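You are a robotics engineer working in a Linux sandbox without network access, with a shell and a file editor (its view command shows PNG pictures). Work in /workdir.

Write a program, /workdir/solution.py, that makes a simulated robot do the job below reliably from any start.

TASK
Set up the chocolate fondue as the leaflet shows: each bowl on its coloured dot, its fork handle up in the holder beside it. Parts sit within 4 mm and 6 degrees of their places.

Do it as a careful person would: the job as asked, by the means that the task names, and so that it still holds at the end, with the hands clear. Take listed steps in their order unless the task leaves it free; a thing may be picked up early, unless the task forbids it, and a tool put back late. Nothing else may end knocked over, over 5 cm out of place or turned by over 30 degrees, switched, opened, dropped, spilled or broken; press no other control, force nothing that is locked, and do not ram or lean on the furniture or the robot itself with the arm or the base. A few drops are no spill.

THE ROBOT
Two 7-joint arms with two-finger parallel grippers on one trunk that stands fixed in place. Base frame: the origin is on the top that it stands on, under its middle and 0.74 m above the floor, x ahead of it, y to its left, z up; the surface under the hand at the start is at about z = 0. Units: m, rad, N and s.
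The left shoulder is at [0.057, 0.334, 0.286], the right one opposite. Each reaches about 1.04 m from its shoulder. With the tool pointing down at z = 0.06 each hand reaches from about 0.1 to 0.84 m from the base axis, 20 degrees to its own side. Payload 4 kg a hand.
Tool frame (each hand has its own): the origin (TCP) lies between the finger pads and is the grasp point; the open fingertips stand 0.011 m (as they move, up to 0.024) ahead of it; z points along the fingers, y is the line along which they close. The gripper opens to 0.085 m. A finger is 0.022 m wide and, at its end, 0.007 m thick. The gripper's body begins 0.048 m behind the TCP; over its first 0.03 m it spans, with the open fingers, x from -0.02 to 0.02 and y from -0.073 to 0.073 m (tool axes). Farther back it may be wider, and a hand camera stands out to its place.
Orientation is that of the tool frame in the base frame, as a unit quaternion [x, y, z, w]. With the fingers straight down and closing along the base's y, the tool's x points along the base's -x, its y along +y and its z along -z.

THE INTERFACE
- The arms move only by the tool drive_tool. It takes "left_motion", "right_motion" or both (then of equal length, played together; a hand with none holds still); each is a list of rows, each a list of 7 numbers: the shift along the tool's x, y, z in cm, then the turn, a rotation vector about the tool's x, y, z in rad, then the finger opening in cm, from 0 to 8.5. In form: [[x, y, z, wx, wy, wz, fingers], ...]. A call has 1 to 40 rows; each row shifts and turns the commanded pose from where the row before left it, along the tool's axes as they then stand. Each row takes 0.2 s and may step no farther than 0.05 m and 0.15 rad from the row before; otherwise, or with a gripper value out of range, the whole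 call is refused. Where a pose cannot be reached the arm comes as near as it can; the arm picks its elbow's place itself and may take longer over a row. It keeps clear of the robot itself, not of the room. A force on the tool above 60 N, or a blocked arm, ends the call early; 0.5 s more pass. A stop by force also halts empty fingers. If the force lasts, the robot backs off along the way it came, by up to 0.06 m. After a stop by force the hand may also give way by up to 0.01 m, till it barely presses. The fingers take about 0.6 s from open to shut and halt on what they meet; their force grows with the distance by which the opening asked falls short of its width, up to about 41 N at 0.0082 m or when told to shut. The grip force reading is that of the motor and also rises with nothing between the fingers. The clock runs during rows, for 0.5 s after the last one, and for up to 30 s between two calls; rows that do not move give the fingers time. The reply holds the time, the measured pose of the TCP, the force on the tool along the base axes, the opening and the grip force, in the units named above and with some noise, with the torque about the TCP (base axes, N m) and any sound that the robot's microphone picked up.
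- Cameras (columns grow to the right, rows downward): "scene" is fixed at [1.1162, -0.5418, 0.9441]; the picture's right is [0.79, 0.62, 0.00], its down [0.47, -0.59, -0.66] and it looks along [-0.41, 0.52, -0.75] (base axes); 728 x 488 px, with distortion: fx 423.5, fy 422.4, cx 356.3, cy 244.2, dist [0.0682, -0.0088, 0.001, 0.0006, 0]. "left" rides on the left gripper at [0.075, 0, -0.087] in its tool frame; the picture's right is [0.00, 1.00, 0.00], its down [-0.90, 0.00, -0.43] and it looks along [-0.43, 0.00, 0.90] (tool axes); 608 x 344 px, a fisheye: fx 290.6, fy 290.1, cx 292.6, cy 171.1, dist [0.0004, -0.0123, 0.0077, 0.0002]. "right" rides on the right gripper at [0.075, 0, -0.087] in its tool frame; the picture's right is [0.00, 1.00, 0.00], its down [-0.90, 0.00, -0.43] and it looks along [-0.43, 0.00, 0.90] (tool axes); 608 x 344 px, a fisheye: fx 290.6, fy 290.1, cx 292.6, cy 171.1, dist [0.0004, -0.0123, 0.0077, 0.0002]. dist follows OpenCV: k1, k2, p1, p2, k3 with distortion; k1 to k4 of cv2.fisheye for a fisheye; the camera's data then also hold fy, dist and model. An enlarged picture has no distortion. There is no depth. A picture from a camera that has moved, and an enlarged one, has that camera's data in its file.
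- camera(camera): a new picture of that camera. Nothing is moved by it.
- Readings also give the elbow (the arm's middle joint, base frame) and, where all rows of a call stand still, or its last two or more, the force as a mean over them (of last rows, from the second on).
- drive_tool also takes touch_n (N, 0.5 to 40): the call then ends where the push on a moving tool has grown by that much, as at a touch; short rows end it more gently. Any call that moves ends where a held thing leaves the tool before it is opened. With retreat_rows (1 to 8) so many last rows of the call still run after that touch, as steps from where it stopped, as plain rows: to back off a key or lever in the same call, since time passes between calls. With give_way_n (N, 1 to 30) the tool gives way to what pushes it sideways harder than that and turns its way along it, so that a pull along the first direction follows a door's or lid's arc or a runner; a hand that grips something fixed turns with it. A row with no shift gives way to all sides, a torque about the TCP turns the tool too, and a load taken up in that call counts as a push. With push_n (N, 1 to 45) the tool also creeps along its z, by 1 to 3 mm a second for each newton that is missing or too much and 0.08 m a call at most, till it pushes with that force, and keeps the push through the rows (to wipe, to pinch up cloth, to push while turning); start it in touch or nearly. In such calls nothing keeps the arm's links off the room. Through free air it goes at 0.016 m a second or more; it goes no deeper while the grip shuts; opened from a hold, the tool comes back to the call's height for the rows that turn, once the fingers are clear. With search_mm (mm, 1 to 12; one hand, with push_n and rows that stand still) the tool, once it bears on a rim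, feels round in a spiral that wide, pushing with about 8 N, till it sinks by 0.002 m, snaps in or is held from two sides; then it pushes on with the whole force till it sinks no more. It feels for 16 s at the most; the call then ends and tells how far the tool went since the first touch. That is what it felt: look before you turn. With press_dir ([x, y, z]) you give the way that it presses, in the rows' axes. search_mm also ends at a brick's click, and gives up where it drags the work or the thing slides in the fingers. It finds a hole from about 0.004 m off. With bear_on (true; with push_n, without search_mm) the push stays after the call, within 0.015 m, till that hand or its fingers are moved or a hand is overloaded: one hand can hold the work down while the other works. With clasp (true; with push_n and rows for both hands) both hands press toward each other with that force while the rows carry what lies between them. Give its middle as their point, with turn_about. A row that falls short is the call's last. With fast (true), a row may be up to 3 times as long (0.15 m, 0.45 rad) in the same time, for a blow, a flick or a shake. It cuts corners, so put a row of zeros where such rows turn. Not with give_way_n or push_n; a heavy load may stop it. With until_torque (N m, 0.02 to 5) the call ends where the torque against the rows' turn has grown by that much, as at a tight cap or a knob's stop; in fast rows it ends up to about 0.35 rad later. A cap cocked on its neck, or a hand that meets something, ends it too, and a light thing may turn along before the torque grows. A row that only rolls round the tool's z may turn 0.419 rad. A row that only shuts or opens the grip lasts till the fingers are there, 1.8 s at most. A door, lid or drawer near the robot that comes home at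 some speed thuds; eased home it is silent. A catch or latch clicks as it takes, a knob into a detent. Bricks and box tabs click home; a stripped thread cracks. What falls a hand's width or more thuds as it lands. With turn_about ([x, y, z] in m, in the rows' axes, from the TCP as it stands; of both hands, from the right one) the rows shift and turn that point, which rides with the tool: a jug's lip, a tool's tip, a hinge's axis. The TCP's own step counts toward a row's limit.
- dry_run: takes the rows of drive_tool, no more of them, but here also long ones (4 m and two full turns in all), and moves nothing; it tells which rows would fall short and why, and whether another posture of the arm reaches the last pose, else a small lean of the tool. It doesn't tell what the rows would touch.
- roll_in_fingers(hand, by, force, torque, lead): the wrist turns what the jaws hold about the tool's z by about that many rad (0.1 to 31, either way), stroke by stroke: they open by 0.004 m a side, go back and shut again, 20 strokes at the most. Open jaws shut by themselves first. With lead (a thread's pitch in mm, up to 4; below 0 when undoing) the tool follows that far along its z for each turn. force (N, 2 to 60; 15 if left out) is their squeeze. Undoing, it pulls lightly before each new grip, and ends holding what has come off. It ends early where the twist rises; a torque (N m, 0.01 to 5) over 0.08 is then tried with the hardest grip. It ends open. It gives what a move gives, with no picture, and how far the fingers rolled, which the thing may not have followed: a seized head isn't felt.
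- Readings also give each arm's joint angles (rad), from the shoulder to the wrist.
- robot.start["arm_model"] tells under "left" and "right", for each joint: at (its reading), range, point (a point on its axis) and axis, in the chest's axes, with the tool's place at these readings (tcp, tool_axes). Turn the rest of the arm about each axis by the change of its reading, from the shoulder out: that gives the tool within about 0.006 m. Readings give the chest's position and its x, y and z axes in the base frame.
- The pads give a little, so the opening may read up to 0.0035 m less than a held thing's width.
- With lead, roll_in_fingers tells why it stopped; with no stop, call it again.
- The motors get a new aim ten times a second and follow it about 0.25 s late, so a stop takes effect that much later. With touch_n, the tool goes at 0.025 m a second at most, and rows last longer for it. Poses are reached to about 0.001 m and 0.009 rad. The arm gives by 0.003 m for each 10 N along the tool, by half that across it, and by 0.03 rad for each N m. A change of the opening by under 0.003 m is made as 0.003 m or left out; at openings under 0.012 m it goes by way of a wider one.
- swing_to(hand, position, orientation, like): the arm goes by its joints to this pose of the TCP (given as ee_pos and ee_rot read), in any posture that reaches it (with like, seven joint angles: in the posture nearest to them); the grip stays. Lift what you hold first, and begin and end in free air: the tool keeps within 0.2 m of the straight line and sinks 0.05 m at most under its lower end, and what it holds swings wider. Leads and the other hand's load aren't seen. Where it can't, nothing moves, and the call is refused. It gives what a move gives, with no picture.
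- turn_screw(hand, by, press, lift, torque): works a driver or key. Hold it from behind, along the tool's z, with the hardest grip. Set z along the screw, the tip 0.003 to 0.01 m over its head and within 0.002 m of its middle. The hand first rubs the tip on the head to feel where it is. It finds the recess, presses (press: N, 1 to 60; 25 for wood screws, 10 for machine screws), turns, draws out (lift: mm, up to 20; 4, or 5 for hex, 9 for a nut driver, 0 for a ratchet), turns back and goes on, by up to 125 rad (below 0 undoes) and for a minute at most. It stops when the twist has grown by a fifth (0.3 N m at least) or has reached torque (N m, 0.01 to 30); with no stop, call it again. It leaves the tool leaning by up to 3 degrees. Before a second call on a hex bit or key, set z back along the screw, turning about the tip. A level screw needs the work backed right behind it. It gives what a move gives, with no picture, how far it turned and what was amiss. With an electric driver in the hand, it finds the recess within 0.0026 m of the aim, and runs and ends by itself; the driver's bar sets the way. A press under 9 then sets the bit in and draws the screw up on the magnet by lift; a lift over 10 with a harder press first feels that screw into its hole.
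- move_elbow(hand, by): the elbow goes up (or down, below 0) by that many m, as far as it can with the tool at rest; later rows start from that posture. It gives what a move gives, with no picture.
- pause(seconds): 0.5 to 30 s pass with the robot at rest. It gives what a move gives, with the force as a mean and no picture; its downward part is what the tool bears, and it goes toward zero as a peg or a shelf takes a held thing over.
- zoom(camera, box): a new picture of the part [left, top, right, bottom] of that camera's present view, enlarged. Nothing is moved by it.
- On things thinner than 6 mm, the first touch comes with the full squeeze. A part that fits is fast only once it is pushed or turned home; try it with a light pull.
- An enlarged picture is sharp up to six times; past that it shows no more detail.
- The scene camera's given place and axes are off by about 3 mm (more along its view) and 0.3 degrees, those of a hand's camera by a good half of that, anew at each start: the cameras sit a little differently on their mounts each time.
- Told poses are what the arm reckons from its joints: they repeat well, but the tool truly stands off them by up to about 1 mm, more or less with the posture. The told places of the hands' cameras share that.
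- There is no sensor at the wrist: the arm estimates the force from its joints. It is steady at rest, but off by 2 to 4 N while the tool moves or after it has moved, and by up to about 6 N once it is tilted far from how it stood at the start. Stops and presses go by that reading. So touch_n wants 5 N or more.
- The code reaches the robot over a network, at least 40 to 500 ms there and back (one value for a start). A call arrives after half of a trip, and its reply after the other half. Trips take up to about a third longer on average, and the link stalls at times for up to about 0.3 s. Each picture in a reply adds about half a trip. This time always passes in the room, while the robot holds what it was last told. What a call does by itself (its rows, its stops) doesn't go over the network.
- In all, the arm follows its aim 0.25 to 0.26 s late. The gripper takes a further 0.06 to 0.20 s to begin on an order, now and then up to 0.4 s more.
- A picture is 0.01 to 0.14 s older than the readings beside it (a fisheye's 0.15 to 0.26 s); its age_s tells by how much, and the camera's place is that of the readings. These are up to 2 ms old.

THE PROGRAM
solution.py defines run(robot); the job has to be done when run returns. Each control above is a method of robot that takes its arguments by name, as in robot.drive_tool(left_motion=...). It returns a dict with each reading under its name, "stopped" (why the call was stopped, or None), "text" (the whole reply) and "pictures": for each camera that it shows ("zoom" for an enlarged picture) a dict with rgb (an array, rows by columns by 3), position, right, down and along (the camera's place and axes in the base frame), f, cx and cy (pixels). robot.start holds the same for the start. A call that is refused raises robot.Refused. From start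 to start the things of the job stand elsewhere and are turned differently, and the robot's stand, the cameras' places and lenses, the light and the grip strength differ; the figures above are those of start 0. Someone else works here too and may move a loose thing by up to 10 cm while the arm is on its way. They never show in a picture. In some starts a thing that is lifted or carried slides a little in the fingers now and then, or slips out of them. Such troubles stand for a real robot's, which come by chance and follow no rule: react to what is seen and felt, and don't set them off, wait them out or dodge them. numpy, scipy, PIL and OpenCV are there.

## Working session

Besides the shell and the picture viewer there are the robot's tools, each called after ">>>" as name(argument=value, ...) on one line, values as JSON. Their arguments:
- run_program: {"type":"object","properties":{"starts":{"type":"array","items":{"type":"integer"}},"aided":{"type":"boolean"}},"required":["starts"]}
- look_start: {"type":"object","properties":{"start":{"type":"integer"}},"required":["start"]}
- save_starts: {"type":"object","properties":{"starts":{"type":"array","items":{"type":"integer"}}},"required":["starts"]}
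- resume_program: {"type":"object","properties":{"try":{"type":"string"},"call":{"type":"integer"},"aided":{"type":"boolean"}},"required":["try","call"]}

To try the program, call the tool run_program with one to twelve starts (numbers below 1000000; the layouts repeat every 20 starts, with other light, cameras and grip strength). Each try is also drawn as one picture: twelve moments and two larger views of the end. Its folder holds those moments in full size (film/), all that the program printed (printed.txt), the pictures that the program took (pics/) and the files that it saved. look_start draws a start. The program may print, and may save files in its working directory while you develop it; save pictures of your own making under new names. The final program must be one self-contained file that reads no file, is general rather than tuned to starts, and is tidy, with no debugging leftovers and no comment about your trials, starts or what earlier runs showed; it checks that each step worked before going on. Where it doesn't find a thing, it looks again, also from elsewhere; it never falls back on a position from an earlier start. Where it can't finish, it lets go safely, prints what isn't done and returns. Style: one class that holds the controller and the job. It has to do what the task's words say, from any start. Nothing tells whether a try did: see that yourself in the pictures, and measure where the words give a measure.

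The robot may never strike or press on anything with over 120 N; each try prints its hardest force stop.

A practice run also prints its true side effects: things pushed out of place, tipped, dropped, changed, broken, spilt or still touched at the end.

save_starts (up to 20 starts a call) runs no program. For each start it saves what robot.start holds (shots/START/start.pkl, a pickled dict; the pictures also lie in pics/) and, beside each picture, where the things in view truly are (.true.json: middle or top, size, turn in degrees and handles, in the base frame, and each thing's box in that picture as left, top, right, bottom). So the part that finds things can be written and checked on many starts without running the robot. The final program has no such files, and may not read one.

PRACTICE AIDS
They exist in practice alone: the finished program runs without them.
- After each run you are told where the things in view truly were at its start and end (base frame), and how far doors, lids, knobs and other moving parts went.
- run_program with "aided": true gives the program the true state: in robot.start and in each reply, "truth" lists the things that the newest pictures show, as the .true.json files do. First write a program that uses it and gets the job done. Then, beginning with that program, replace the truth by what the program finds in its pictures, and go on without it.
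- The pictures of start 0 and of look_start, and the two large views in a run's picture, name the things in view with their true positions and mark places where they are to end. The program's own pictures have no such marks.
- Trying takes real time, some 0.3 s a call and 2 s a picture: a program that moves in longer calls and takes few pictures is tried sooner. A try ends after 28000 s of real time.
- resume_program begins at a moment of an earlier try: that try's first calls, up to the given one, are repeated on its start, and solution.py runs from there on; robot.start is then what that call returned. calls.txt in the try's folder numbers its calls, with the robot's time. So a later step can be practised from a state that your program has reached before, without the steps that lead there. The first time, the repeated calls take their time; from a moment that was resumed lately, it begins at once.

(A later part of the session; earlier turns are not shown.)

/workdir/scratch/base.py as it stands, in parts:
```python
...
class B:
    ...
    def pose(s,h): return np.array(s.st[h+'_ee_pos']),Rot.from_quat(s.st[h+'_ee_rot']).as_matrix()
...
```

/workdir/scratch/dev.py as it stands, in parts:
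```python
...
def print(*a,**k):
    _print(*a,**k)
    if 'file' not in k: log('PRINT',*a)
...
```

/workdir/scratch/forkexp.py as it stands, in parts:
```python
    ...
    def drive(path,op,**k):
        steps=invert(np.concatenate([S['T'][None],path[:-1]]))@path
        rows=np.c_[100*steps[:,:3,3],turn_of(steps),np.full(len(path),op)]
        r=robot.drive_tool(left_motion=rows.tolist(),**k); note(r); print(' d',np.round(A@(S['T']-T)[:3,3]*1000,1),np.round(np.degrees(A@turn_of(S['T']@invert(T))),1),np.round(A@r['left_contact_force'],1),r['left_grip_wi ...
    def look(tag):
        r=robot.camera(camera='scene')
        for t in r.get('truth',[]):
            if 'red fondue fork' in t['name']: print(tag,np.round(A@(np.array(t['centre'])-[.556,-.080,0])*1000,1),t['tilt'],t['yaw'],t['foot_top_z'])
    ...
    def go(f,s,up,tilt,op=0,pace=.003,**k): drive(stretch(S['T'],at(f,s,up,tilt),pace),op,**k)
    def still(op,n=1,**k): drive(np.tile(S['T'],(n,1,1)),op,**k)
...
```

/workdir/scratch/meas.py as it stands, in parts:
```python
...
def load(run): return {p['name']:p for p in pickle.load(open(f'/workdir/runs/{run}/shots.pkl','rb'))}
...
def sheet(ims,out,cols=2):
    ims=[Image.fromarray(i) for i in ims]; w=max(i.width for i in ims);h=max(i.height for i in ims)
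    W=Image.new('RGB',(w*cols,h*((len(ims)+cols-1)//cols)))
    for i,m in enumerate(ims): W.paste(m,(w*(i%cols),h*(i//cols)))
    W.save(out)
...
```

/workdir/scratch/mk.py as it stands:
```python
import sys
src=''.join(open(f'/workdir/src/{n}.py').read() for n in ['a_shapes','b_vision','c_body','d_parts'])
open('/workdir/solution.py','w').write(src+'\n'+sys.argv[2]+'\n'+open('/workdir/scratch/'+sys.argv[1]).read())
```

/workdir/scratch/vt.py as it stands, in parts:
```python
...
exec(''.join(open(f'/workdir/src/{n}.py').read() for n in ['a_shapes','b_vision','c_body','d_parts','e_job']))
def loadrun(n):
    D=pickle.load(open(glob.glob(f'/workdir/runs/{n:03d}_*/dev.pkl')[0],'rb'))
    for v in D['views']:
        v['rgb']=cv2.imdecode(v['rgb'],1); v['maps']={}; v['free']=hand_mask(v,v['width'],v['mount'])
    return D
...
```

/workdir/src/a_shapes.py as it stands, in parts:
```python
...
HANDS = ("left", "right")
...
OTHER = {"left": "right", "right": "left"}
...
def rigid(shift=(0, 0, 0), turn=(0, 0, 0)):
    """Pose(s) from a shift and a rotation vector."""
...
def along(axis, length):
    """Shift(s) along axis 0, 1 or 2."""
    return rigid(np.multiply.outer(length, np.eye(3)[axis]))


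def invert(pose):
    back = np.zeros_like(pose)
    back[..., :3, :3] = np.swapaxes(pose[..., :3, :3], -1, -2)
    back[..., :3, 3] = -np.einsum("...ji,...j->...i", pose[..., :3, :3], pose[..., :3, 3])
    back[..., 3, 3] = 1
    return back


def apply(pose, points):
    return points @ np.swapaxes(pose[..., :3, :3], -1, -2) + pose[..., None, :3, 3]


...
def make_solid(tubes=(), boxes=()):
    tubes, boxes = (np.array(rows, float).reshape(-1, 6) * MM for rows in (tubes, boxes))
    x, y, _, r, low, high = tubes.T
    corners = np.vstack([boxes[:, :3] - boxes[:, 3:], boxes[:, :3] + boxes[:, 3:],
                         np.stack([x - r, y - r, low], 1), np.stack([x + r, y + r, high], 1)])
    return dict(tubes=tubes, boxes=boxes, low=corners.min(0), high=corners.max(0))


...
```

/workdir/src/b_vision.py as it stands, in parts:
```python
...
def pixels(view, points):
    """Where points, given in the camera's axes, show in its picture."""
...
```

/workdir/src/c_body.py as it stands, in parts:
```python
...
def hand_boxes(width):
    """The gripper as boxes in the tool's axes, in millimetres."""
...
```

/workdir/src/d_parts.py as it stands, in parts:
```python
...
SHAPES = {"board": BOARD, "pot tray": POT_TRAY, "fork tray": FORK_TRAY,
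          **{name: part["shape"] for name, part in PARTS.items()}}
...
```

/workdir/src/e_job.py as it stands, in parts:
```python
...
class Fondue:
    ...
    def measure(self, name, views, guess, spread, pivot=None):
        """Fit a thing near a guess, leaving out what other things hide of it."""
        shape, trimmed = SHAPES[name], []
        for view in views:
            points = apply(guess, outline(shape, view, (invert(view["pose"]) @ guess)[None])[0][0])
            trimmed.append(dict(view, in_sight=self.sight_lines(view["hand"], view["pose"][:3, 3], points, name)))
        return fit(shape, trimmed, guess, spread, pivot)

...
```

View /workdir/runs/011_start1/film.png

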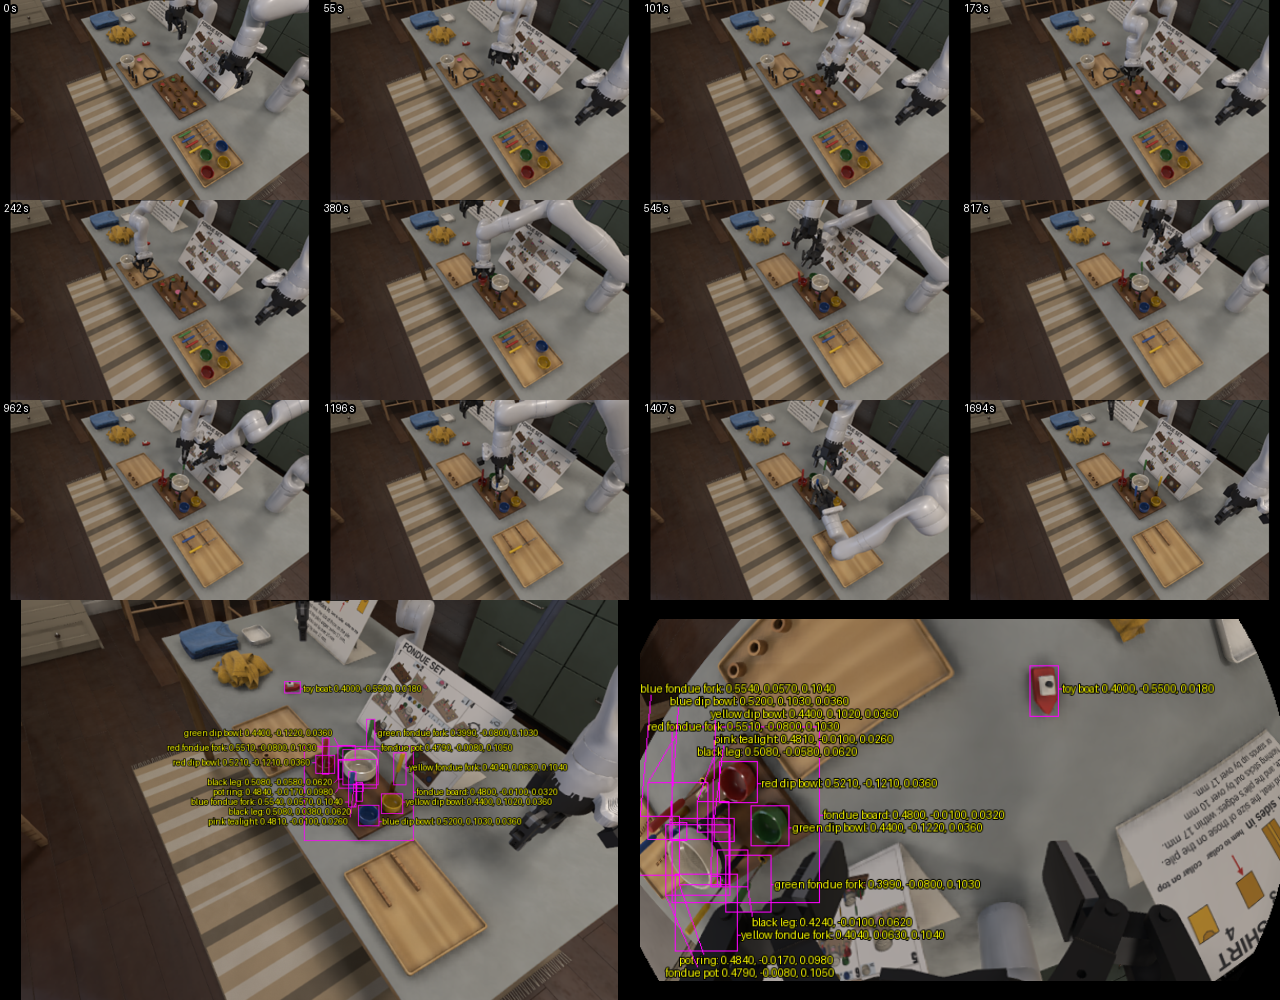

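```bash
cd /workdir && cat > scratch/fx.sh <<'E'
python3 scratch/mk.py forkexp.py "SCRIPT='''go($1,0,4,$2); go($1,0,-5,$2,touch_n=8); drive((along(2,-${3:-0.0015})@S['T'])[None],0); look('held'); still(${4:-1.5}); look('open'); still(3.0); look('open2')'''"
E
sh scratch/fx.sh 1.5 1.0
```

```text
(no output)
```

>>> resume_program(try="011_start1", call=267, aided=true)

```text
start 1: the program ran to its end; ended at 524 s after 8 calls; force stops 0; side effects: none; picture: runs/015_start1/film.png
truly, at the start (base frame, m): fondue board middle [0.48, -0.01, 0.032], turned 90.0 degrees; black leg middle [0.655, -0.308, 0.049], turned 92.0 degrees; black leg middle [0.654, -0.261, 0.049], turned 92.0 degrees; black leg middle [0.653, -0.214, 0.049], turned 92.0 degrees; pink tealight middle [0.536, -0.4, 0.013], turned 50.0 degrees; pot ring middle [0.533, -0.261, 0.01], turned -168.0 degrees; fondue pot middle [0.625, -0.397, 0.036], turned 92.0 degrees; red dip bowl middle [0.635, 0.431, 0.023], turned 88.0 degrees; red fondue fork middle [0.559, 0.292, 0.023], turned 88.0 degrees; green dip bowl middle [0.589, 0.369, 0.023], turned 88.0 degrees; green fondue fork middle [0.556, 0.232, 0.023], turned 88.0 degrees; yellow dip bowl middle [0.542, 0.435, 0.023], turned 88.0 degrees; yellow fondue fork middle [0.56, 0.322, 0.023], turned 88.0 degrees; blue dip bowl middle [0.497, 0.373, 0.023], turned 88.0 degrees; blue fondue fork middle [0.558, 0.262, 0.023], turned 88.0 degrees; fondue set leaflet middle [0.204, -0.058, 0.133], turned 90.0 degrees
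truly, at the end (base frame, m): fondue board middle [0.48, -0.01, 0.032], turned 90.0 degrees; black leg middle [0.508, 0.038, 0.062], turned 92.0 degrees; black leg middle [0.508, -0.058, 0.062], turned 92.0 degrees; pink tealight middle [0.481, -0.01, 0.026], turned 50.0 degrees; pot ring middle [0.484, -0.017, 0.098], turned -150.0 degrees; fondue pot middle [0.479, -0.008, 0.105], turned 90.0 degrees; red dip bowl middle [0.521, -0.121, 0.036], turned 147.0 degrees; red fondue fork middle [0.559, -0.079, 0.104], turned 102.0 degrees; green dip bowl middle [0.44, -0.122, 0.036], turned 88.0 degrees; green fondue fork middle [0.556, 0.233, 0.023], turned 88.0 degrees; yellow dip bowl middle [0.44, 0.102, 0.036], turned 58.0 degrees; yellow fondue fork middle [0.559, 0.322, 0.023], turned 88.0 degrees; blue dip bowl middle [0.52, 0.103, 0.036], turned 73.0 degrees; blue fondue fork middle [0.557, 0.263, 0.023], turned 88.0 degrees; pot tray middle [0.578, -0.323, 0.013], turned 92.0 degrees; fondue set leaflet middle [0.204, -0.058, 0.133], turned 90.0 degrees
 d [ 3.2  0.2 -3. ] [-0.3  1.  -0. ] [-2.6  3.5  2.4] 0.0116 
 d [ 4.9 -0.9 -6.8] [-0.   0.6  0.2] [-1.7  2.6  9.6] 0.0116 
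 d [ 4.9 -0.8 -6.9] [-0.   0.4  0.2] [-1.6  2.8 12.4] 0.0116 
held [  3.1  -0.6 104. ] 2 102.0 [0.018, 0.189]
 d [ 5.1 -0.8 -7. ] [-0.1  0.4  0. ] [-0.7  2.2  1.4] 0.0148 
open [  3.1  -0.6 104. ] 2 102.0 [0.018, 0.189]
 d [ 4.9 -0.8 -7. ] [-0.1  0.4  0. ] [-0.4  2.2  1.2] 0.0296 
open2 [  3.1  -0.6 104. ] 2 102.0 [0.018, 0.189]
```

```bash
cd /workdir && sh scratch/fx.sh 3.6 0.7
```

```text
(no output)
```

>>> resume_program(try="011_start1", call=267, aided=true)

```text
start 1: the program ran to its end; ended at 524 s after 8 calls; force stops 0; side effects: none; picture: runs/016_start1/film.png
truly, at the start (base frame, m): fondue board middle [0.48, -0.01, 0.032], turned 90.0 degrees; black leg middle [0.655, -0.308, 0.049], turned 92.0 degrees; black leg middle [0.654, -0.261, 0.049], turned 92.0 degrees; black leg middle [0.653, -0.214, 0.049], turned 92.0 degrees; pink tealight middle [0.536, -0.4, 0.013], turned 50.0 degrees; pot ring middle [0.533, -0.261, 0.01], turned -168.0 degrees; fondue pot middle [0.625, -0.397, 0.036], turned 92.0 degrees; red dip bowl middle [0.635, 0.431, 0.023], turned 88.0 degrees; red fondue fork middle [0.559, 0.292, 0.023], turned 88.0 degrees; green dip bowl middle [0.589, 0.369, 0.023], turned 88.0 degrees; green fondue fork middle [0.556, 0.232, 0.023], turned 88.0 degrees; yellow dip bowl middle [0.542, 0.435, 0.023], turned 88.0 degrees; yellow fondue fork middle [0.56, 0.322, 0.023], turned 88.0 degrees; blue dip bowl middle [0.497, 0.373, 0.023], turned 88.0 degrees; blue fondue fork middle [0.558, 0.262, 0.023], turned 88.0 degrees; fondue set leaflet middle [0.204, -0.058, 0.133], turned 90.0 degrees
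truly, at the end (base frame, m): fondue board middle [0.48, -0.01, 0.032], turned 90.0 degrees; black leg middle [0.508, 0.038, 0.062], turned 92.0 degrees; black leg middle [0.508, -0.058, 0.062], turned 92.0 degrees; pink tealight middle [0.481, -0.01, 0.026], turned 50.0 degrees; pot ring middle [0.484, -0.017, 0.098], turned -150.0 degrees; fondue pot middle [0.479, -0.008, 0.105], turned 90.0 degrees; red dip bowl middle [0.521, -0.121, 0.036], turned 147.0 degrees; red fondue fork middle [0.565, -0.079, 0.103], turned 101.0 degrees; green dip bowl middle [0.44, -0.122, 0.036], turned 88.0 degrees; green fondue fork middle [0.556, 0.233, 0.023], turned 88.0 degrees; yellow dip bowl middle [0.44, 0.102, 0.036], turned 58.0 degrees; yellow fondue fork middle [0.559, 0.322, 0.023], turned 88.0 degrees; blue dip bowl middle [0.52, 0.103, 0.036], turned 73.0 degrees; blue fondue fork middle [0.557, 0.263, 0.023], turned 88.0 degrees; pot tray middle [0.578, -0.323, 0.013], turned 92.0 degrees; fondue set leaflet middle [0.204, -0.058, 0.133], turned 90.0 degrees
 d [ 4.6 -0.2 -3.2] [-0.2  0.7  0.1] [-3.5  3.6  3.5] 0.0116 
 d [ 5.6  0.8 -7. ] [-0.3  0.2 -0.1] [0.3 0.9 1.6] 0.0116 stopped in row 6 (
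 d [ 5.  -0.1 -7. ] [ 0.1  0.5 -0.2] [0.6 2.7 4.8] 0.0116 
held [ 2.20e+00 -1.00e-01  1.04e+02] 2 102.0 [0.018, 0.189]
 d [ 5.2  0.2 -8.7] [-0.1  0.8 -0.1] [-0.2  2.3  1.8] 0.0144 
open [  8.3  -3.6 103. ] 8 101.0 [0.017, 0.189]
 d [ 5.2  0.2 -8.7] [-0.1  0.8 -0.1] [-0.   2.2  1.7] 0.0296 
open2 [  8.3  -3.6 103. ] 8 101.0 [0.017, 0.189]
```

```bash
cd /workdir && tail -8 runs/015_start1/calls.txt | cut -c1-400; tail -8 runs/016_start1/calls.txt | cut -c1-500; grep -o "stopped: .*" runs/011_start1/log.txt | cut -c1-60 | sort | uniq -c | sort -rn | head -3; python3 -c "import mujoco" 2>&1 | tail -1
```

```text
268 518.8 s drive_tool
269 520.6 s drive_tool
270 521.4 s drive_tool
271 521.5 s camera
272 523.0 s drive_tool
273 523.0 s camera
274 524.2 s drive_tool
275 524.3 s camera
268 519.0 s drive_tool
269 520.9 s drive_tool
270 521.7 s drive_tool
271 521.8 s camera
272 523.0 s drive_tool
273 523.1 s camera
274 524.3 s drive_tool
275 524.4 s camera
      4 stopped: stopped in row 7 (left hand): the force on the tool
      4 stopped: stopped in row 5 (right hand): the force on the too
      3 stopped: stopped in row 5 (left hand): the force on the tool
```

```bash
cd /workdir && python3 scratch/mk.py forkexp.py "SCRIPT='''go(3.6,0,4,.7); go(3.6,0,-5,.7); print(S['r']['text'][:300]); look('held'); still(3.0); print(S['r']['text'][:300]); look('open')'''"
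```

```text
(no output)
```

>>> resume_program(try="011_start1", call=267, aided=true)

```text
start 1: the program ran to its end; ended at 522 s after 5 calls; force stops 0; side effects: none; picture: runs/017_start1/film.png
truly, at the start (base frame, m): fondue board middle [0.48, -0.01, 0.032], turned 90.0 degrees; black leg middle [0.655, -0.308, 0.049], turned 92.0 degrees; black leg middle [0.654, -0.261, 0.049], turned 92.0 degrees; black leg middle [0.653, -0.214, 0.049], turned 92.0 degrees; pink tealight middle [0.536, -0.4, 0.013], turned 50.0 degrees; pot ring middle [0.533, -0.261, 0.01], turned -168.0 degrees; fondue pot middle [0.625, -0.397, 0.036], turned 92.0 degrees; red dip bowl middle [0.635, 0.431, 0.023], turned 88.0 degrees; red fondue fork middle [0.559, 0.292, 0.023], turned 88.0 degrees; green dip bowl middle [0.589, 0.369, 0.023], turned 88.0 degrees; green fondue fork middle [0.556, 0.232, 0.023], turned 88.0 degrees; yellow dip bowl middle [0.542, 0.435, 0.023], turned 88.0 degrees; yellow fondue fork middle [0.56, 0.322, 0.023], turned 88.0 degrees; blue dip bowl middle [0.497, 0.373, 0.023], turned 88.0 degrees; blue fondue fork middle [0.558, 0.262, 0.023], turned 88.0 degrees; fondue set leaflet middle [0.204, -0.058, 0.133], turned 90.0 degrees
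truly, at the end (base frame, m): fondue board middle [0.48, -0.01, 0.032], turned 90.0 degrees; black leg middle [0.508, 0.038, 0.062], turned 92.0 degrees; black leg middle [0.508, -0.058, 0.062], turned 92.0 degrees; pink tealight middle [0.481, -0.01, 0.026], turned 50.0 degrees; pot ring middle [0.484, -0.017, 0.098], turned -150.0 degrees; fondue pot middle [0.479, -0.008, 0.105], turned 90.0 degrees; red dip bowl middle [0.521, -0.121, 0.036], turned 147.0 degrees; red fondue fork middle [0.56, -0.078, 0.104], turned 102.0 degrees; green dip bowl middle [0.44, -0.122, 0.036], turned 88.0 degrees; green fondue fork middle [0.556, 0.233, 0.023], turned 88.0 degrees; yellow dip bowl middle [0.44, 0.102, 0.036], turned 58.0 degrees; yellow fondue fork middle [0.559, 0.322, 0.023], turned 88.0 degrees; blue dip bowl middle [0.52, 0.103, 0.036], turned 73.0 degrees; blue fondue fork middle [0.557, 0.263, 0.023], turned 88.0 degrees; pot tray middle [0.578, -0.323, 0.013], turned 92.0 degrees; fondue set leaflet middle [0.204, -0.058, 0.133], turned 90.0 degrees
 d [ 4.6 -0.2 -3.2] [-0.2  0.7  0.1] [-3.5  3.6  3.5] 0.0116 
 d [ 6.3 -0.4 -7. ] [-0.1  0.2 -0.3] [-1.2  2.7 10.8] 0.0116 
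time_s: 520.8
left_ee_pos: [0.5451, -0.0869, 0.1794]
left_ee_rot: [0.726, 0.192, 0.639, -0.165]
left_contact_force: [-2.4, 1.7, 10.8]
left_torque: [-0.34, 0.12, -0.23]
left_grip_width: 0.0116
left_grasp_force: 25.9
left_joint angles: [1.407, 1.21, 0.428, 1.204, 1.059, 1.335, -2.299]
left_elbow: [0.1
held [  4.   -1.1 104. ] 2 102.0 [0.018, 0.189]
 d [ 6.5 -0.3 -7. ] [-0.1  0.2 -0.3] [0.1 2.  2.3] 0.0296 
time_s: 522.3
left_ee_pos: [0.5452, -0.0868, 0.1794]
left_ee_rot: [0.726, 0.192, 0.639, -0.165]
left_contact_force: [-0.9, 1.8, 2.3]
left_mean force: [-1.0, 1.61, 2.39]
left_torque: [-0.42, 0.11, -0.23]
left_grip_width: 0.0296
left_grasp_force: 0.0
left_joint angles: [1.407, 1.21, 0.429, 1.206, 1.05
open [  4.5  -0.2 104. ] 2 102.0 [0.018, 0.189]
```

```bash
cd /workdir && python3 scratch/mk.py forkexp.py "SCRIPT='''go(0,0,4,1); go(0,0,-7,1,touch_n=8); print(S['r']['text'][:600]); look('held'); still(3.0); look('open')'''"
```

```text
(no output)
```

>>> resume_program(try="011_start1", call=267, aided=true)

```text
start 1: the program ran to its end; ended at 522 s after 5 calls; force stops 0; side effects: none; picture: runs/018_start1/film.png
truly, at the start (base frame, m): fondue board middle [0.48, -0.01, 0.032], turned 90.0 degrees; black leg middle [0.655, -0.308, 0.049], turned 92.0 degrees; black leg middle [0.654, -0.261, 0.049], turned 92.0 degrees; black leg middle [0.653, -0.214, 0.049], turned 92.0 degrees; pink tealight middle [0.536, -0.4, 0.013], turned 50.0 degrees; pot ring middle [0.533, -0.261, 0.01], turned -168.0 degrees; fondue pot middle [0.625, -0.397, 0.036], turned 92.0 degrees; red dip bowl middle [0.635, 0.431, 0.023], turned 88.0 degrees; red fondue fork middle [0.559, 0.292, 0.023], turned 88.0 degrees; green dip bowl middle [0.589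, 0.369, 0.023], turned 88.0 degrees; green fondue fork middle [0.556, 0.232, 0.023], turned 88.0 degrees; yellow dip bowl middle [0.542, 0.435, 0.023], turned 88.0 degrees; yellow fondue fork middle [0.56, 0.322, 0.023], turned 88.0 degrees; blue dip bowl middle [0.497, 0.373, 0.023], turned 88.0 degrees; blue fondue fork middle [0.558, 0.262, 0.023], turned 88.0 degrees; fondue set leaflet middle [0.204, -0.058, 0.133], turned 90.0 degrees
truly, at the end (base frame, m): fondue board middle [0.48, -0.01, 0.032], turned 90.0 degrees; black leg middle [0.508, 0.038, 0.062], turned 92.0 degrees; black leg middle [0.508, -0.058, 0.062], turned 92.0 degrees; pink tealight middle [0.481, -0.01, 0.026], turned 50.0 degrees; pot ring middle [0.484, -0.017, 0.098], turned -150.0 degrees; fondue pot middle [0.479, -0.008, 0.105], turned 90.0 degrees; red dip bowl middle [0.521, -0.121, 0.036], turned 147.0 degrees; red fondue fork middle [0.565, -0.079, 0.103], turned 103.0 degrees; green dip bowl middle [0.44, -0.122, 0.036], turned 88.0 degrees; green fondue fork middle [0.556, 0.233, 0.023], turned 88.0 degrees; yellow dip bowl middle [0.44, 0.102, 0.036], turned 58.0 degrees; yellow fondue fork middle [0.559, 0.322, 0.023], turned 88.0 degrees; blue dip bowl middle [0.52, 0.103, 0.036], turned 73.0 degrees; blue fondue fork middle [0.557, 0.263, 0.023], turned 88.0 degrees; pot tray middle [0.578, -0.323, 0.013], turned 92.0 degrees; fondue set leaflet middle [0.204, -0.058, 0.133], turned 90.0 degrees
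 d [ 2.3  0.2 -4. ] [-0.3  0.7  0. ] [-1.   3.8  1.4] 0.0116 
 d [ 3.  -0.7 -6.8] [-0.   0.6  0. ] [0.2 2.6 1.3] 0.0116 stopped in row 6 (
time_s: 520.7
left_ee_pos: [0.5423, -0.0888, 0.1796]
left_ee_rot: [0.728, 0.194, 0.636, -0.167]
left_contact_force: [-1.1, 2.4, 1.3]
left_torque: [-0.19, -0.08, -0.43]
left_grip_width: 0.0116
left_grasp_force: 25.9
left_joint angles: [1.407, 1.21, 0.422, 1.192, 1.049, 1.346, -2.285]
left_elbow: [0.13, -0.0579, 0.4319]
right_ee_pos: [0.5258, -0.239, 0.1622]
right_ee_rot: [0.621, 0.523, 0.448, -0.375]
right_contact_force: [2.2, 2.2, 3.3]
right_torque: [-0.3, -0.24, 0.36]
right_grip_width: 0.0848
right_grasp_force: 0.1
right_joint angles: [-0.805, 1.002, -0.557, 1.801, -0.892, 1.031, 2.512]
right
held [ 2.20e+00 -1.00e-01  1.04e+02] 1 103.0 [0.018, 0.189]
 d [ 2.9 -0.7 -6.8] [-0.2  1.1  0. ] [-0.4  2.9  0.5] 0.0296 
open [  8.3  -3.6 103. ] 7 103.0 [0.017, 0.189]
```

```bash
cd /workdir
python3 - <<'E'
import sys; sys.path.insert(0,'scratch')
import pickle,numpy as np
for r in ('011_start1','011_start14'):
    D=pickle.load(open(f'runs/{r}/dev.pkl','rb'))
    seen=set()
    for m in D['meas']:
        if 'fork' in m['name'] and m['pivot'] is not None and m['name'] not in m['pose'] and m['name'] not in seen:
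            seen.add(m['name']); v=D['views'][m['views'][0]]; T=v['tool']['left']
            t=[t for t in v['truth'] if m['name'].replace(' fork',' fondue fork') in t['name']][0]
            head=np.degrees(np.arctan2(T[1,2],T[0,2])); g=m['guess']; gx=np.degrees(np.arctan2(g[1,0],g[0,0]))
            w=lambda a:(a+90)%180-90
            print(r,m['name'],'true-tool',round(w(t['yaw']-90-head),1),'true-model',round(w(t['yaw']-90-gx),1),m['views'])
E
python3 - <<'E'
import json,glob
import collections
c=collections.Counter()
for f in glob.glob('/workdir/shots/*/pics/000_scene.true.json'):
    for t in json.load(open(f))['things']:
        if 'fondue fork' in t['name']: c[tuple(t['foot_top_z'])]+=1
print(c)
E
```

```text
011_start1 red fork true-tool -15.2 true-model -15.2 [57, 58]
011_start1 green fork true-tool -29.9 true-model -14.8 [67, 68]
011_start1 blue fork true-tool -15.7 true-model -15.6 [122, 123]
011_start1 yellow fork true-tool -14.4 true-model -14.4 [181, 182]
011_start14 green fork true-tool -29.8 true-model -14.8 [62, 63]
011_start14 red fork true-tool -11.6 true-model 3.4 [70, 71]
011_start14 yellow fork true-tool -15.3 true-model -15.3 [84, 85]
011_start14 blue fork true-tool -14.6 true-model -14.6 [219, 220]
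Counter({(0.015, 0.03): 72})
```

```bash
cd /workdir && sed -i "s#def loadrun(n):#def loadrun(n,s='*'):#; s#{n:03d}_\*/dev.pkl#{n:03d}_start{s}/dev.pkl#" scratch/vt.py && cat > scratch/t8.py <<'E'
exec(open('/workdir/scratch/vt.py').read())
ims=[]
for s,ids in ((14,(187,209,235)),):
    D=loadrun(11,s)
    for i in ids:
        m=D['meas'][i]; P=m['result']['pose']
        for k in m['views']:
            v=D['views'][k]; u=pixels(v,apply(invert(v['pose'])@P,np.array([[0,0,.012]])))[0]
            c=np.rint(u).astype(int); im=v['rgb'][max(c[1]-90,0):c[1]+110,max(c[0]-50,0):c[0]+50]
            e=apply(invert(P),v['pose'][None,:3,3])[0]; print(k,np.round(np.degrees(np.arctan2(e[1],e[0]))),np.round(e,2),v['f'])
            ims.append(cv2.resize(im,(250,500),interpolation=cv2.INTER_CUBIC))
sheet(ims,'/workdir/scratch/a.png',6)
E
python3 scratch/t8.py
```

```text
62 69.0 [0.05 0.14 0.24] 594.0
63 -30.0 [ 0.13 -0.07  0.24] 592.2
70 59.0 [0.08 0.13 0.24] 594.0
71 -0.0 [ 0.15 -0.    0.24] 591.1
84 59.0 [0.08 0.13 0.24] 596.6
85 -59.0 [ 0.07 -0.13  0.24] 594.0
```

View /workdir/scratch/a.png

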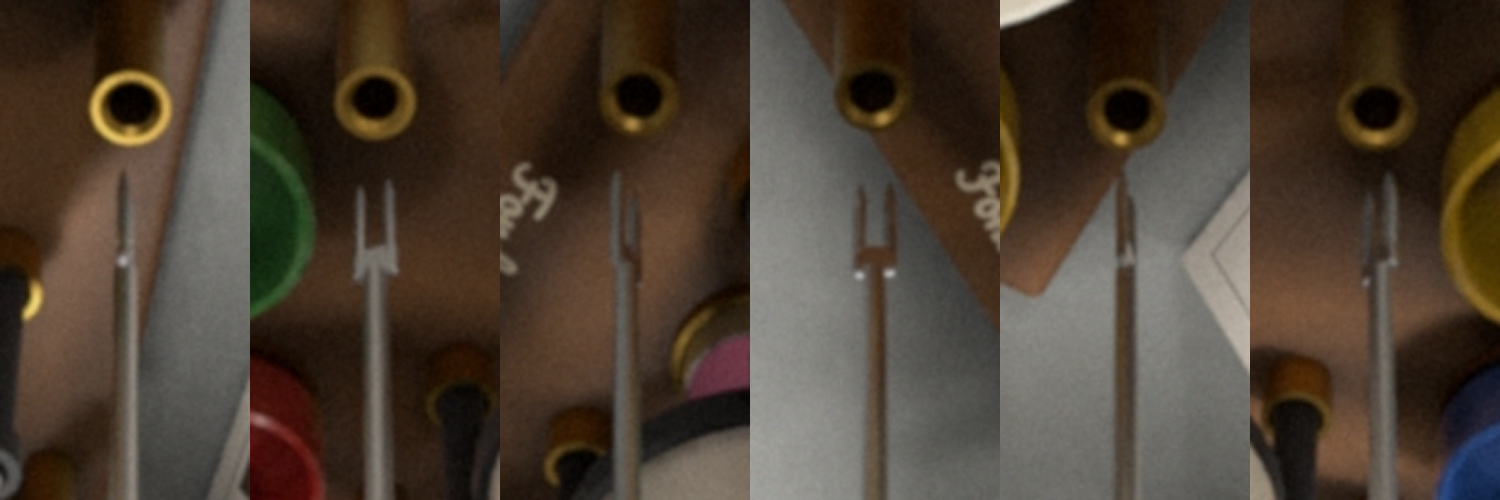

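```bash
cd /workdir && sed -n 718,965p runs/011_start14/log.txt | cut -c1-150 | grep -v "elbow\| board \[" | awk '!/drive/ || /touch_n|stopped/' | sed 's/stopped in row.*//' | head -120
```

```text
 967.1 #414 INSTALL yellow fork
 967.1 #414 PICK yellow fork
 974.3 #415  plan left yellow fork 0.4s ('lean', 0.0, 'x', [-0.49, -0.86, -0.13])
 981.0 #418   m248 yellow fork [89] e0.72 p0.47 s0.82 d [0.2, -0.1, 0.1] [-0.0, -0.1, -0.0] err[-0.1, -0.1, 0.9] tilt 8
 987.2 #421    drive l 7 {'touch_n': 9} [308.0, 87.0, 200.0] err [0.9, 0.2, 0.2] 0.003 w18.4 F [0.2, -1.5, -0.1] 
 989.0 #422    drive l 5 {'touch_n': 9} [308.0, 87.0, 187.0] err [-1.0, -0.8, -0.6] 0.008 w18.4 F [1.9, -0.1, 1.3] 
 992.6 #424 PUT left yellow fork
 994.5 #426   m249 yellow fork [90] e0.56 p0.79 s0.64 d [-0.8, -1.0, 0.0] [-0.3, 0.1, -0.0] err[-0.3, -0.6, 1.3] tilt 2
 994.5 #426   m250 yellow fork [90] e0.66 p0.64 s0.64 d [0.1, 0.1, -0.4] [-0.7, 0.1, 0.0] err[0.5, 0.9, 0.9] tilt 2
 994.5 #426 FIND board
1005.5 #430  spot board True 2.0s [400.4, 32.9, 0.3]
1017.2 #435   m254 yellow fork [93, 94] e0.81 p0.88 s0.67 d [-0.7, -0.7, 1.4] [-0.9, 0.6, -0.0] err[-0.3, -0.1, 2.7] tilt 1
1017.2 #435 FIND board
1026.4 #439  spot board True 1.8s [400.8, 32.9, 0.7]
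1030.2 #441   m258 yellow fork [97] e0.71 p0.64 s0.63 d [0.3, 0.4, -0.2] [0.1, -0.1, 0.0] err[-0.0, 0.5, 2.4] tilt 0
1030.2 #441   m259 yellow fork [97] e0.68 p0.64 s0.63 d [1.0, 1.4, -1.7] [0.3, -0.3, 0.0] err[0.4, 1.1, 0.9] tilt 0
1030.2 #441 FIND board
1038.3 #445  spot board True 2.7s [400.6, 33.0, 0.3]
1050.9 #450   m263 yellow fork [100, 101] e0.80 p0.93 s0.69 d [0.2, -0.0, -0.1] [0.1, -0.3, 0.0] err[-0.7, 0.7, 2.2] tilt 0
1050.9 #450 FIND board
1060.0 #454  spot board True 2.8s [400.8, 33.1, 0.3]
1064.7 #456   m267 yellow fork [104] e0.68 p0.64 s0.63 d [0.6, 0.7, 0.1] [0.2, -0.2, -0.0] err[-0.0, -0.1, 2.1] tilt 0
1064.7 #456   m268 yellow fork [104] e0.66 p0.64 s0.63 d [0.8, 0.8, 0.0] [0.3, -0.3, 0.0] err[0.0, -0.0, 2.0] tilt 0
1064.7 #456 FIND board
1074.6 #460  spot board True 1.9s [400.3, 33.1, 0.1]
1086.3 #465   m272 yellow fork [107, 108] e0.80 p0.92 s0.67 d [-0.3, -2.7, 0.5] [-1.1, -0.2, -0.0] err[-0.7, -0.8, 2.7] tilt 1
1086.3 #465 FIND board
1096.2 #469  spot board True 1.7s [400.5, 32.8, 0.8]
1099.9 #471   m276 yellow fork [111] e0.70 p0.62 s0.62 d [-0.7, 1.4, 0.5] [0.4, 0.6, -0.0] err[0.3, 0.3, 3.2] tilt 1
1099.9 #471   m277 yellow fork [111] e0.67 p0.64 s0.62 d [0.2, 2.8, 1.0] [1.3, -0.1, -0.0] err[0.3, 0.4, 3.7] tilt 1
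1099.9 #471 FIND board
1109.4 #475  spot board True 2.7s [400.4, 33.1, 0.6]
1121.3 #480   m281 yellow fork [114, 115] e0.82 p0.93 s0.67 d [0.1, 0.8, -1.0] [0.5, -0.2, -0.0] err[-0.7, 0.4, 2.5] tilt 0
1121.3 #480 FIND board
1130.2 #484  spot board True 2.7s [400.6, 32.7, 0.2]
1134.9 #486   m285 yellow fork [118] e0.67 p0.65 s0.63 d [1.0, 0.6, 0.1] [0.1, -0.3, 0.0] err[0.6, 0.7, 2.2] tilt 0
1134.9 #486   m286 yellow fork [118] e0.69 p0.64 s0.62 d [0.3, -0.3, 0.4] [-0.4, 0.1, 0.0] err[0.4, 0.5, 2.4] tilt 0
1139.0 #487    drive l 7 {'touch_n': 8} [322.0, 101.0, 246.0] err [-0.6, -0.3, 0.1] 0.003 w11.5 F [0.3, -1.8, 0.7] 
1140.6 #488    drive l 4 {'touch_n': 8} [323.0, 101.0, 240.0] err [0.6, -0.2, 0.6] 0.005 w11.5 F [0.5, -1.4, -0.4] 
1142.2 #489    drive l 4 {'touch_n': 8} [322.0, 101.0, 235.0] err [-0.0, 0.1, -0.3] 0.007 w11.5 F [1.3, -2.3, 0.3] 
1146.2 #490    drive l 16 {'touch_n': 8} [322.0, 101.0, 194.0] err [-0.3, -0.4, -0.9] 0.006 w11.5 F [-0.2, -0.5, 1.0] 
1147.8 #491    drive l 4 {'touch_n': 8} [326.0, 105.0, 191.0] err [0.4, 0.5, 0.5] 0.008 w11.5 F [0.7, -2.8, 1.0] 
1149.6 #492    stopped: 
1149.6 #492    drive l 5 {'touch_n': 8} [326.0, 104.0, 189.0] err [-0.2, -0.4, 7.4] 0.009 w11.5 F [0.4, -2.2, 0.4] 
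1153.3 #494 CHECK left yellow fork
1163.2 #499   m291 yellow fork [119, 120] e0.66 p0.69 s0.84 d [-1.1, -1.4, -0.7] [-2.6, 4.3, -0.0] err[1.1, 0.9, 1.6] tilt 7
1163.2 #499   m292 yellow fork [119, 120] e0.76 p0.74 s0.84 d [-3.8, -3.5, -1.3] [-3.6, 5.5, -0.0] err[0.2, 0.2, 0.7] tilt 7
1163.2 #499   m293 yellow fork [119, 120] e0.75 p0.74 s0.84 d [-0.2, 0.1, -0.1] [0.1, 0.1, -0.0] err[0.1, 0.2, 0.6] tilt 7
1171.8 #501   m296 yellow fork [119, 120, 121] e0.64 p0.81 s0.84 d [0.5, -0.8, -0.4] [-0.5, 0.2, 0.0] err[0.8, 0.2, 0.2] tilt 7
1171.8 #501   m297 yellow fork [119, 120, 121] e0.65 p0.82 s0.84 d [1.8, 0.9, -0.5] [0.4, -0.4, -0.0] err[1.4, 0.5, 0.2] tilt 7
1171.8 #501 PRINT yellow fork: the yellow fork doesn't stand in its place
1171.8 #501 INSTALL yellow fork
1171.8 #501 PICK yellow fork
1179.0 #502  plan left yellow fork 0.4s ('lean', 0.0, 'x', [0.25, 0.96, -0.1])
1182.0 #504   m298 yellow fork [122] e0.77 p0.64 s0.82 d [-0.5, -0.8, 0.4] [0.1, -0.0, -0.0] err[0.3, -0.7, 0.6] tilt 7
1188.2 #507    drive l 7 {'touch_n': 9} [341.0, 114.0, 200.0] err [0.8, 0.7, 0.7] 0.004 w18.4 F [0.4, -0.8, -0.1] 
1190.2 #508    drive l 6 {'touch_n': 9} [339.0, 112.0, 188.0] err [-0.3, -0.0, 0.3] 0.007 w18.4 F [0.3, -1.2, 1.0] 
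1193.6 #510 PUT left yellow fork
1195.9 #512   m299 yellow fork [123] e0.71 p0.74 s0.64 d [0.2, -0.8, 0.3] [-0.1, 0.1, -0.0] err[0.1, -1.3, 1.1] tilt 0
1195.9 #512   m300 yellow fork [123] e0.69 p0.74 s0.64 d [0.1, 0.1, 1.4] [0.1, 0.2, -0.0] err[0.2, -0.8, 2.2] tilt 0
1195.9 #512 FIND board
1206.6 #516  spot board True 1.9s [400.5, 33.0, -0.0]
1218.4 #521   m304 yellow fork [126, 127] e0.80 p0.97 s0.67 d [0.9, 0.8, 1.8] [-0.1, -0.2, -0.0] err[-0.3, -1.2, 2.8] tilt 0
1218.4 #521 FIND board
1228.7 #525  spot board True 1.8s [400.3, 32.9, 0.3]
1232.4 #527   m308 yellow fork [130] e0.71 p0.74 s0.64 d [0.3, 0.8, -0.2] [0.3, 0.1, -0.0] err[0.6, -0.5, 2.1] tilt 0
1232.4 #527   m309 yellow fork [130] e0.70 p0.74 s0.64 d [0.5, 1.5, 0.1] [0.7, -0.0, -0.0] err[0.6, -0.4, 2.3] tilt 0
1232.4 #527 FIND board
1242.1 #531  spot board True 2.7s [400.5, 33.0, 0.3]
1254.1 #536   m313 yellow fork [133, 134] e0.82 p0.97 s0.67 d [1.1, 0.4, 0.1] [-0.3, -0.9, -0.0] err[0.2, 0.1, 2.0] tilt 0
1254.1 #536 FIND board
1263.2 #540  spot board True 2.8s [400.6, 32.9, 0.5]
1267.9 #542   m317 yellow fork [137] e0.49 p0.74 s0.64 d [0.8, -1.0, 0.2] [-0.2, -0.2, -0.0] err[0.0, -0.1, 2.7] tilt 1
1267.9 #542   m318 yellow fork [137] e0.68 p0.74 s0.64 d [-0.2, -1.4, -0.8] [0.0, 0.5, 0.0] err[-0.0, -0.8, 1.6] tilt 1
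1267.9 #542   m319 yellow fork [137] e0.70 p0.74 s0.64 d [-0.3, -0.3, -0.1] [-0.1, 0.1, 0.0] err[-0.0, -0.8, 1.5] tilt 1
1267.9 #542 FIND board
1277.7 #546  spot board True 1.9s [400.2, 32.7, 0.6]
1289.4 #551   m323 yellow fork [140, 141] e0.81 p0.97 s0.67 d [0.9, 1.3, 1.3] [0.1, -0.8, -0.0] err[-0.4, -0.3, 2.0] tilt 1
1289.4 #551 FIND board
1299.6 #555  spot board True 1.9s [400.7, 32.9, 0.6]
1303.5 #557   m327 yellow fork [144] e0.48 p0.74 s0.64 d [0.8, 0.6, 0.0] [0.2, -0.2, -0.0] err[0.6, -0.3, 2.1] tilt 0
1303.5 #557   m328 yellow fork [144] e0.60 p0.73 s0.64 d [3.1, 5.2, 0.5] [3.1, -1.2, -0.0] err[1.3, 0.1, 2.5] tilt 0
1303.5 #557   m329 yellow fork [144] e0.62 p0.73 s0.64 d [-0.2, -0.1, -0.0] [-0.0, 0.1, 0.0] err[1.3, 0.0, 2.4] tilt 0
1303.5 #557 FIND board
1313.1 #561  spot board True 2.9s [400.2, 32.9, 0.1]
1325.7 #566   m333 yellow fork [147, 148] e0.81 p0.97 s0.67 d [-4.8, -3.8, -0.6] [-2.5, 2.4, -0.0] err[-0.7, 0.5, 2.7] tilt 3
1325.7 #566 FIND board
1334.8 #570  spot board True 2.7s [400.8, 33.1, 0.2]
1339.9 #572   m337 yellow fork [151] e0.74 p0.71 s0.64 d [1.2, -1.7, -0.0] [-0.5, -0.5, 0.0] err[-0.1, -1.2, 2.7] tilt 1
1339.9 #572   m338 yellow fork [151] e0.74 p0.71 s0.64 d [1.3, -1.7, -0.5] [-0.4, -0.6, 0.1] err[-0.2, -1.3, 2.2] tilt 1
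1339.9 #572 FIND board
1347.3 #576  spot board True 1.9s [400.7, 32.6, 0.8]
1351.2 #577 PRINT yellow fork: the yellow fork doesn't go into its place
1358.6 #579    stopped: 
1358.6 #579    drive l 24 {'touch_n': 8} [339.0, 112.0, 188.0] err [0.1, 0.5, 11.4] 0.005 w11.5 F [0.0, -0.9, 0.1] 
1361.8 #581 INSTALL yellow fork
```

```bash
cd /workdir && nproc && cat > scratch/t8.py <<'E'
exec(open('/workdir/scratch/vt.py').read())
import copy
class J(Fondue):
    def __init__(s,D,m):
        s.pose=dict(m['pose']); s.held={h:None for h in HANDS}; s.D=D
    def solids(s,hand,without=None):
        return [0,0,(make_solid(boxes=hand_boxes(.012)),s.tool[OTHER[hand]])]+[(SHAPES[n],p) for n,p in s.pose.items() if n!=without]
rng=np.random.default_rng(1)
for st in (14,):
    D=loadrun(11,st); seen=set()
    for i,m in enumerate(D['meas']):
        if m['name']!='board' or tuple(m['views']) in seen or m['spread'][0]!=.002: continue
        seen.add(tuple(m['views']))
        if i>330: break
        j=J(D,m); views=[D['views'][k] for k in m['views']]; j.tool=views[0]['tool']
        neg=[]
        for d in (0.012,0.03,0.07):
            a=rng.uniform(0,7); g=rigid([d*np.cos(a),d*np.sin(a),0])@m['guess']
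            neg.append(j.measure('board',views,g,m['spread'])['edge'])
        r=m['result']; print(i,m['views'],'e%.2f s%.2f'%(r['edge'],r['shown']),'neg',np.round(neg,2))
E
OMP_NUM_THREADS=1 python3 scratch/t8.py
```

```text
2
62 [13] e0.88 s0.47 neg [0.08 0.05 0.03]
63 [14, 15] e0.87 s0.70 neg [0.12 0.04 0.07]
87 [20] e0.77 s0.27 neg [0.06 0.05 0.09]
88 [21, 22] e0.88 s0.62 neg [0.1  0.04 0.06]
95 [24] e0.89 s0.32 neg [0.1  0.07 0.06]
96 [25, 26] e0.85 s0.57 neg [0.21 0.04 0.06]
102 [28] e0.88 s0.38 neg [0.08 0.02 0.06]
103 [29, 30] e0.83 s0.74 neg [0.12 0.07 0.06]
109 [32] e0.85 s0.68 neg [0.2  0.06 0.09]
110 [33, 34] e0.84 s0.87 neg [0.17 0.04 0.05]
115 [36] e0.79 s0.49 neg [0.12 0.04 0.11]
116 [37, 38] e0.85 s0.65 neg [0.19 0.04 0.08]
143 [43] e0.64 s0.24 neg [0.13 0.09 0.11]
145 [44, 45] e0.74 s0.34 neg [0.08 0.08 0.07]
152 [47] e0.53 s0.18 neg [0.1  0.08 0.08]
154 [48, 49] e0.68 s0.30 neg [0.06 0.11 0.06]
160 [51] e0.65 s0.23 neg [0.1  0.01 0.  ]
162 [52, 53] e0.62 s0.24 neg [0.08 0.04 0.03]
167 [55] e0.53 s0.17 neg [0.1  0.02 0.07]
169 [56, 57] e0.35 s0.13 neg [0.07 0.05 0.03]
189 [62, 63] e0.67 s0.39 neg [0.14 0.09 0.05]
191 [64, 65] e0.60 s0.38 neg [0.08 0.08 0.06]
210 [70, 71] e0.66 s0.41 neg [0.15 0.05 0.06]
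212 [72, 73] e0.64 s0.38 neg [0.07 0.09 0.08]
217 [72, 73, 74] e0.61 s0.35 neg [0.09 0.05 0.08]
223 [76] e0.27 s0.10 neg [0.01 0.08 0.04]
227 [79, 80] e0.60 s0.28 neg [0.08 0.05 0.06]
229 [81, 82] e0.49 s0.19 neg [0.08 0.09 0.03]
237 [84, 85] e0.54 s0.30 neg [0.05 0.11 0.05]
239 [86, 87] e0.58 s0.36 neg [0.07 0.08 0.08]
244 [86, 87, 88] e0.55 s0.34 neg [0.09 0.03 0.07]
251 [90] e0.40 s0.13 neg [0.07 0.07 0.04]
255 [93, 94] e0.26 s0.14 neg [0.04 0.05 0.09]
260 [97] e0.40 s0.13 neg [0.04 0.07 0.04]
264 [100, 101] e0.26 s0.14 neg [0.05 0.07 0.  ]
269 [104] e0.42 s0.14 neg [0.06 0.1  0.08]
273 [107, 108] e0.26 s0.13 neg [0.05 0.07 0.07]
278 [111] e0.40 s0.14 neg [0.05 0.04 0.01]
282 [114, 115] e0.25 s0.14 neg [0.08 0.03 0.09]
287 [118] e0.43 s0.15 neg [0.03 0.09 0.08]
289 [119, 120] e0.67 s0.31 neg [0.12 0.06 0.03]
294 [119, 120, 121] e0.71 s0.37 neg [0.22 0.1  0.06]
301 [123] e0.38 s0.14 neg [0.09 0.04 0.11]
305 [126, 127] e0.27 s0.14 neg [0.07 0.04 0.05]
310 [130] e0.40 s0.14 neg [0.04 0.01 0.02]
314 [133, 134] e0.26 s0.14 neg [0.03 0.03 0.02]
320 [137] e0.39 s0.14 neg [0.07 0.04 0.01]
324 [140, 141] e0.25 s0.14 neg [0.02 0.03 0.05]
330 [144] e0.37 s0.13 neg [0.07 0.01 0.09]
```

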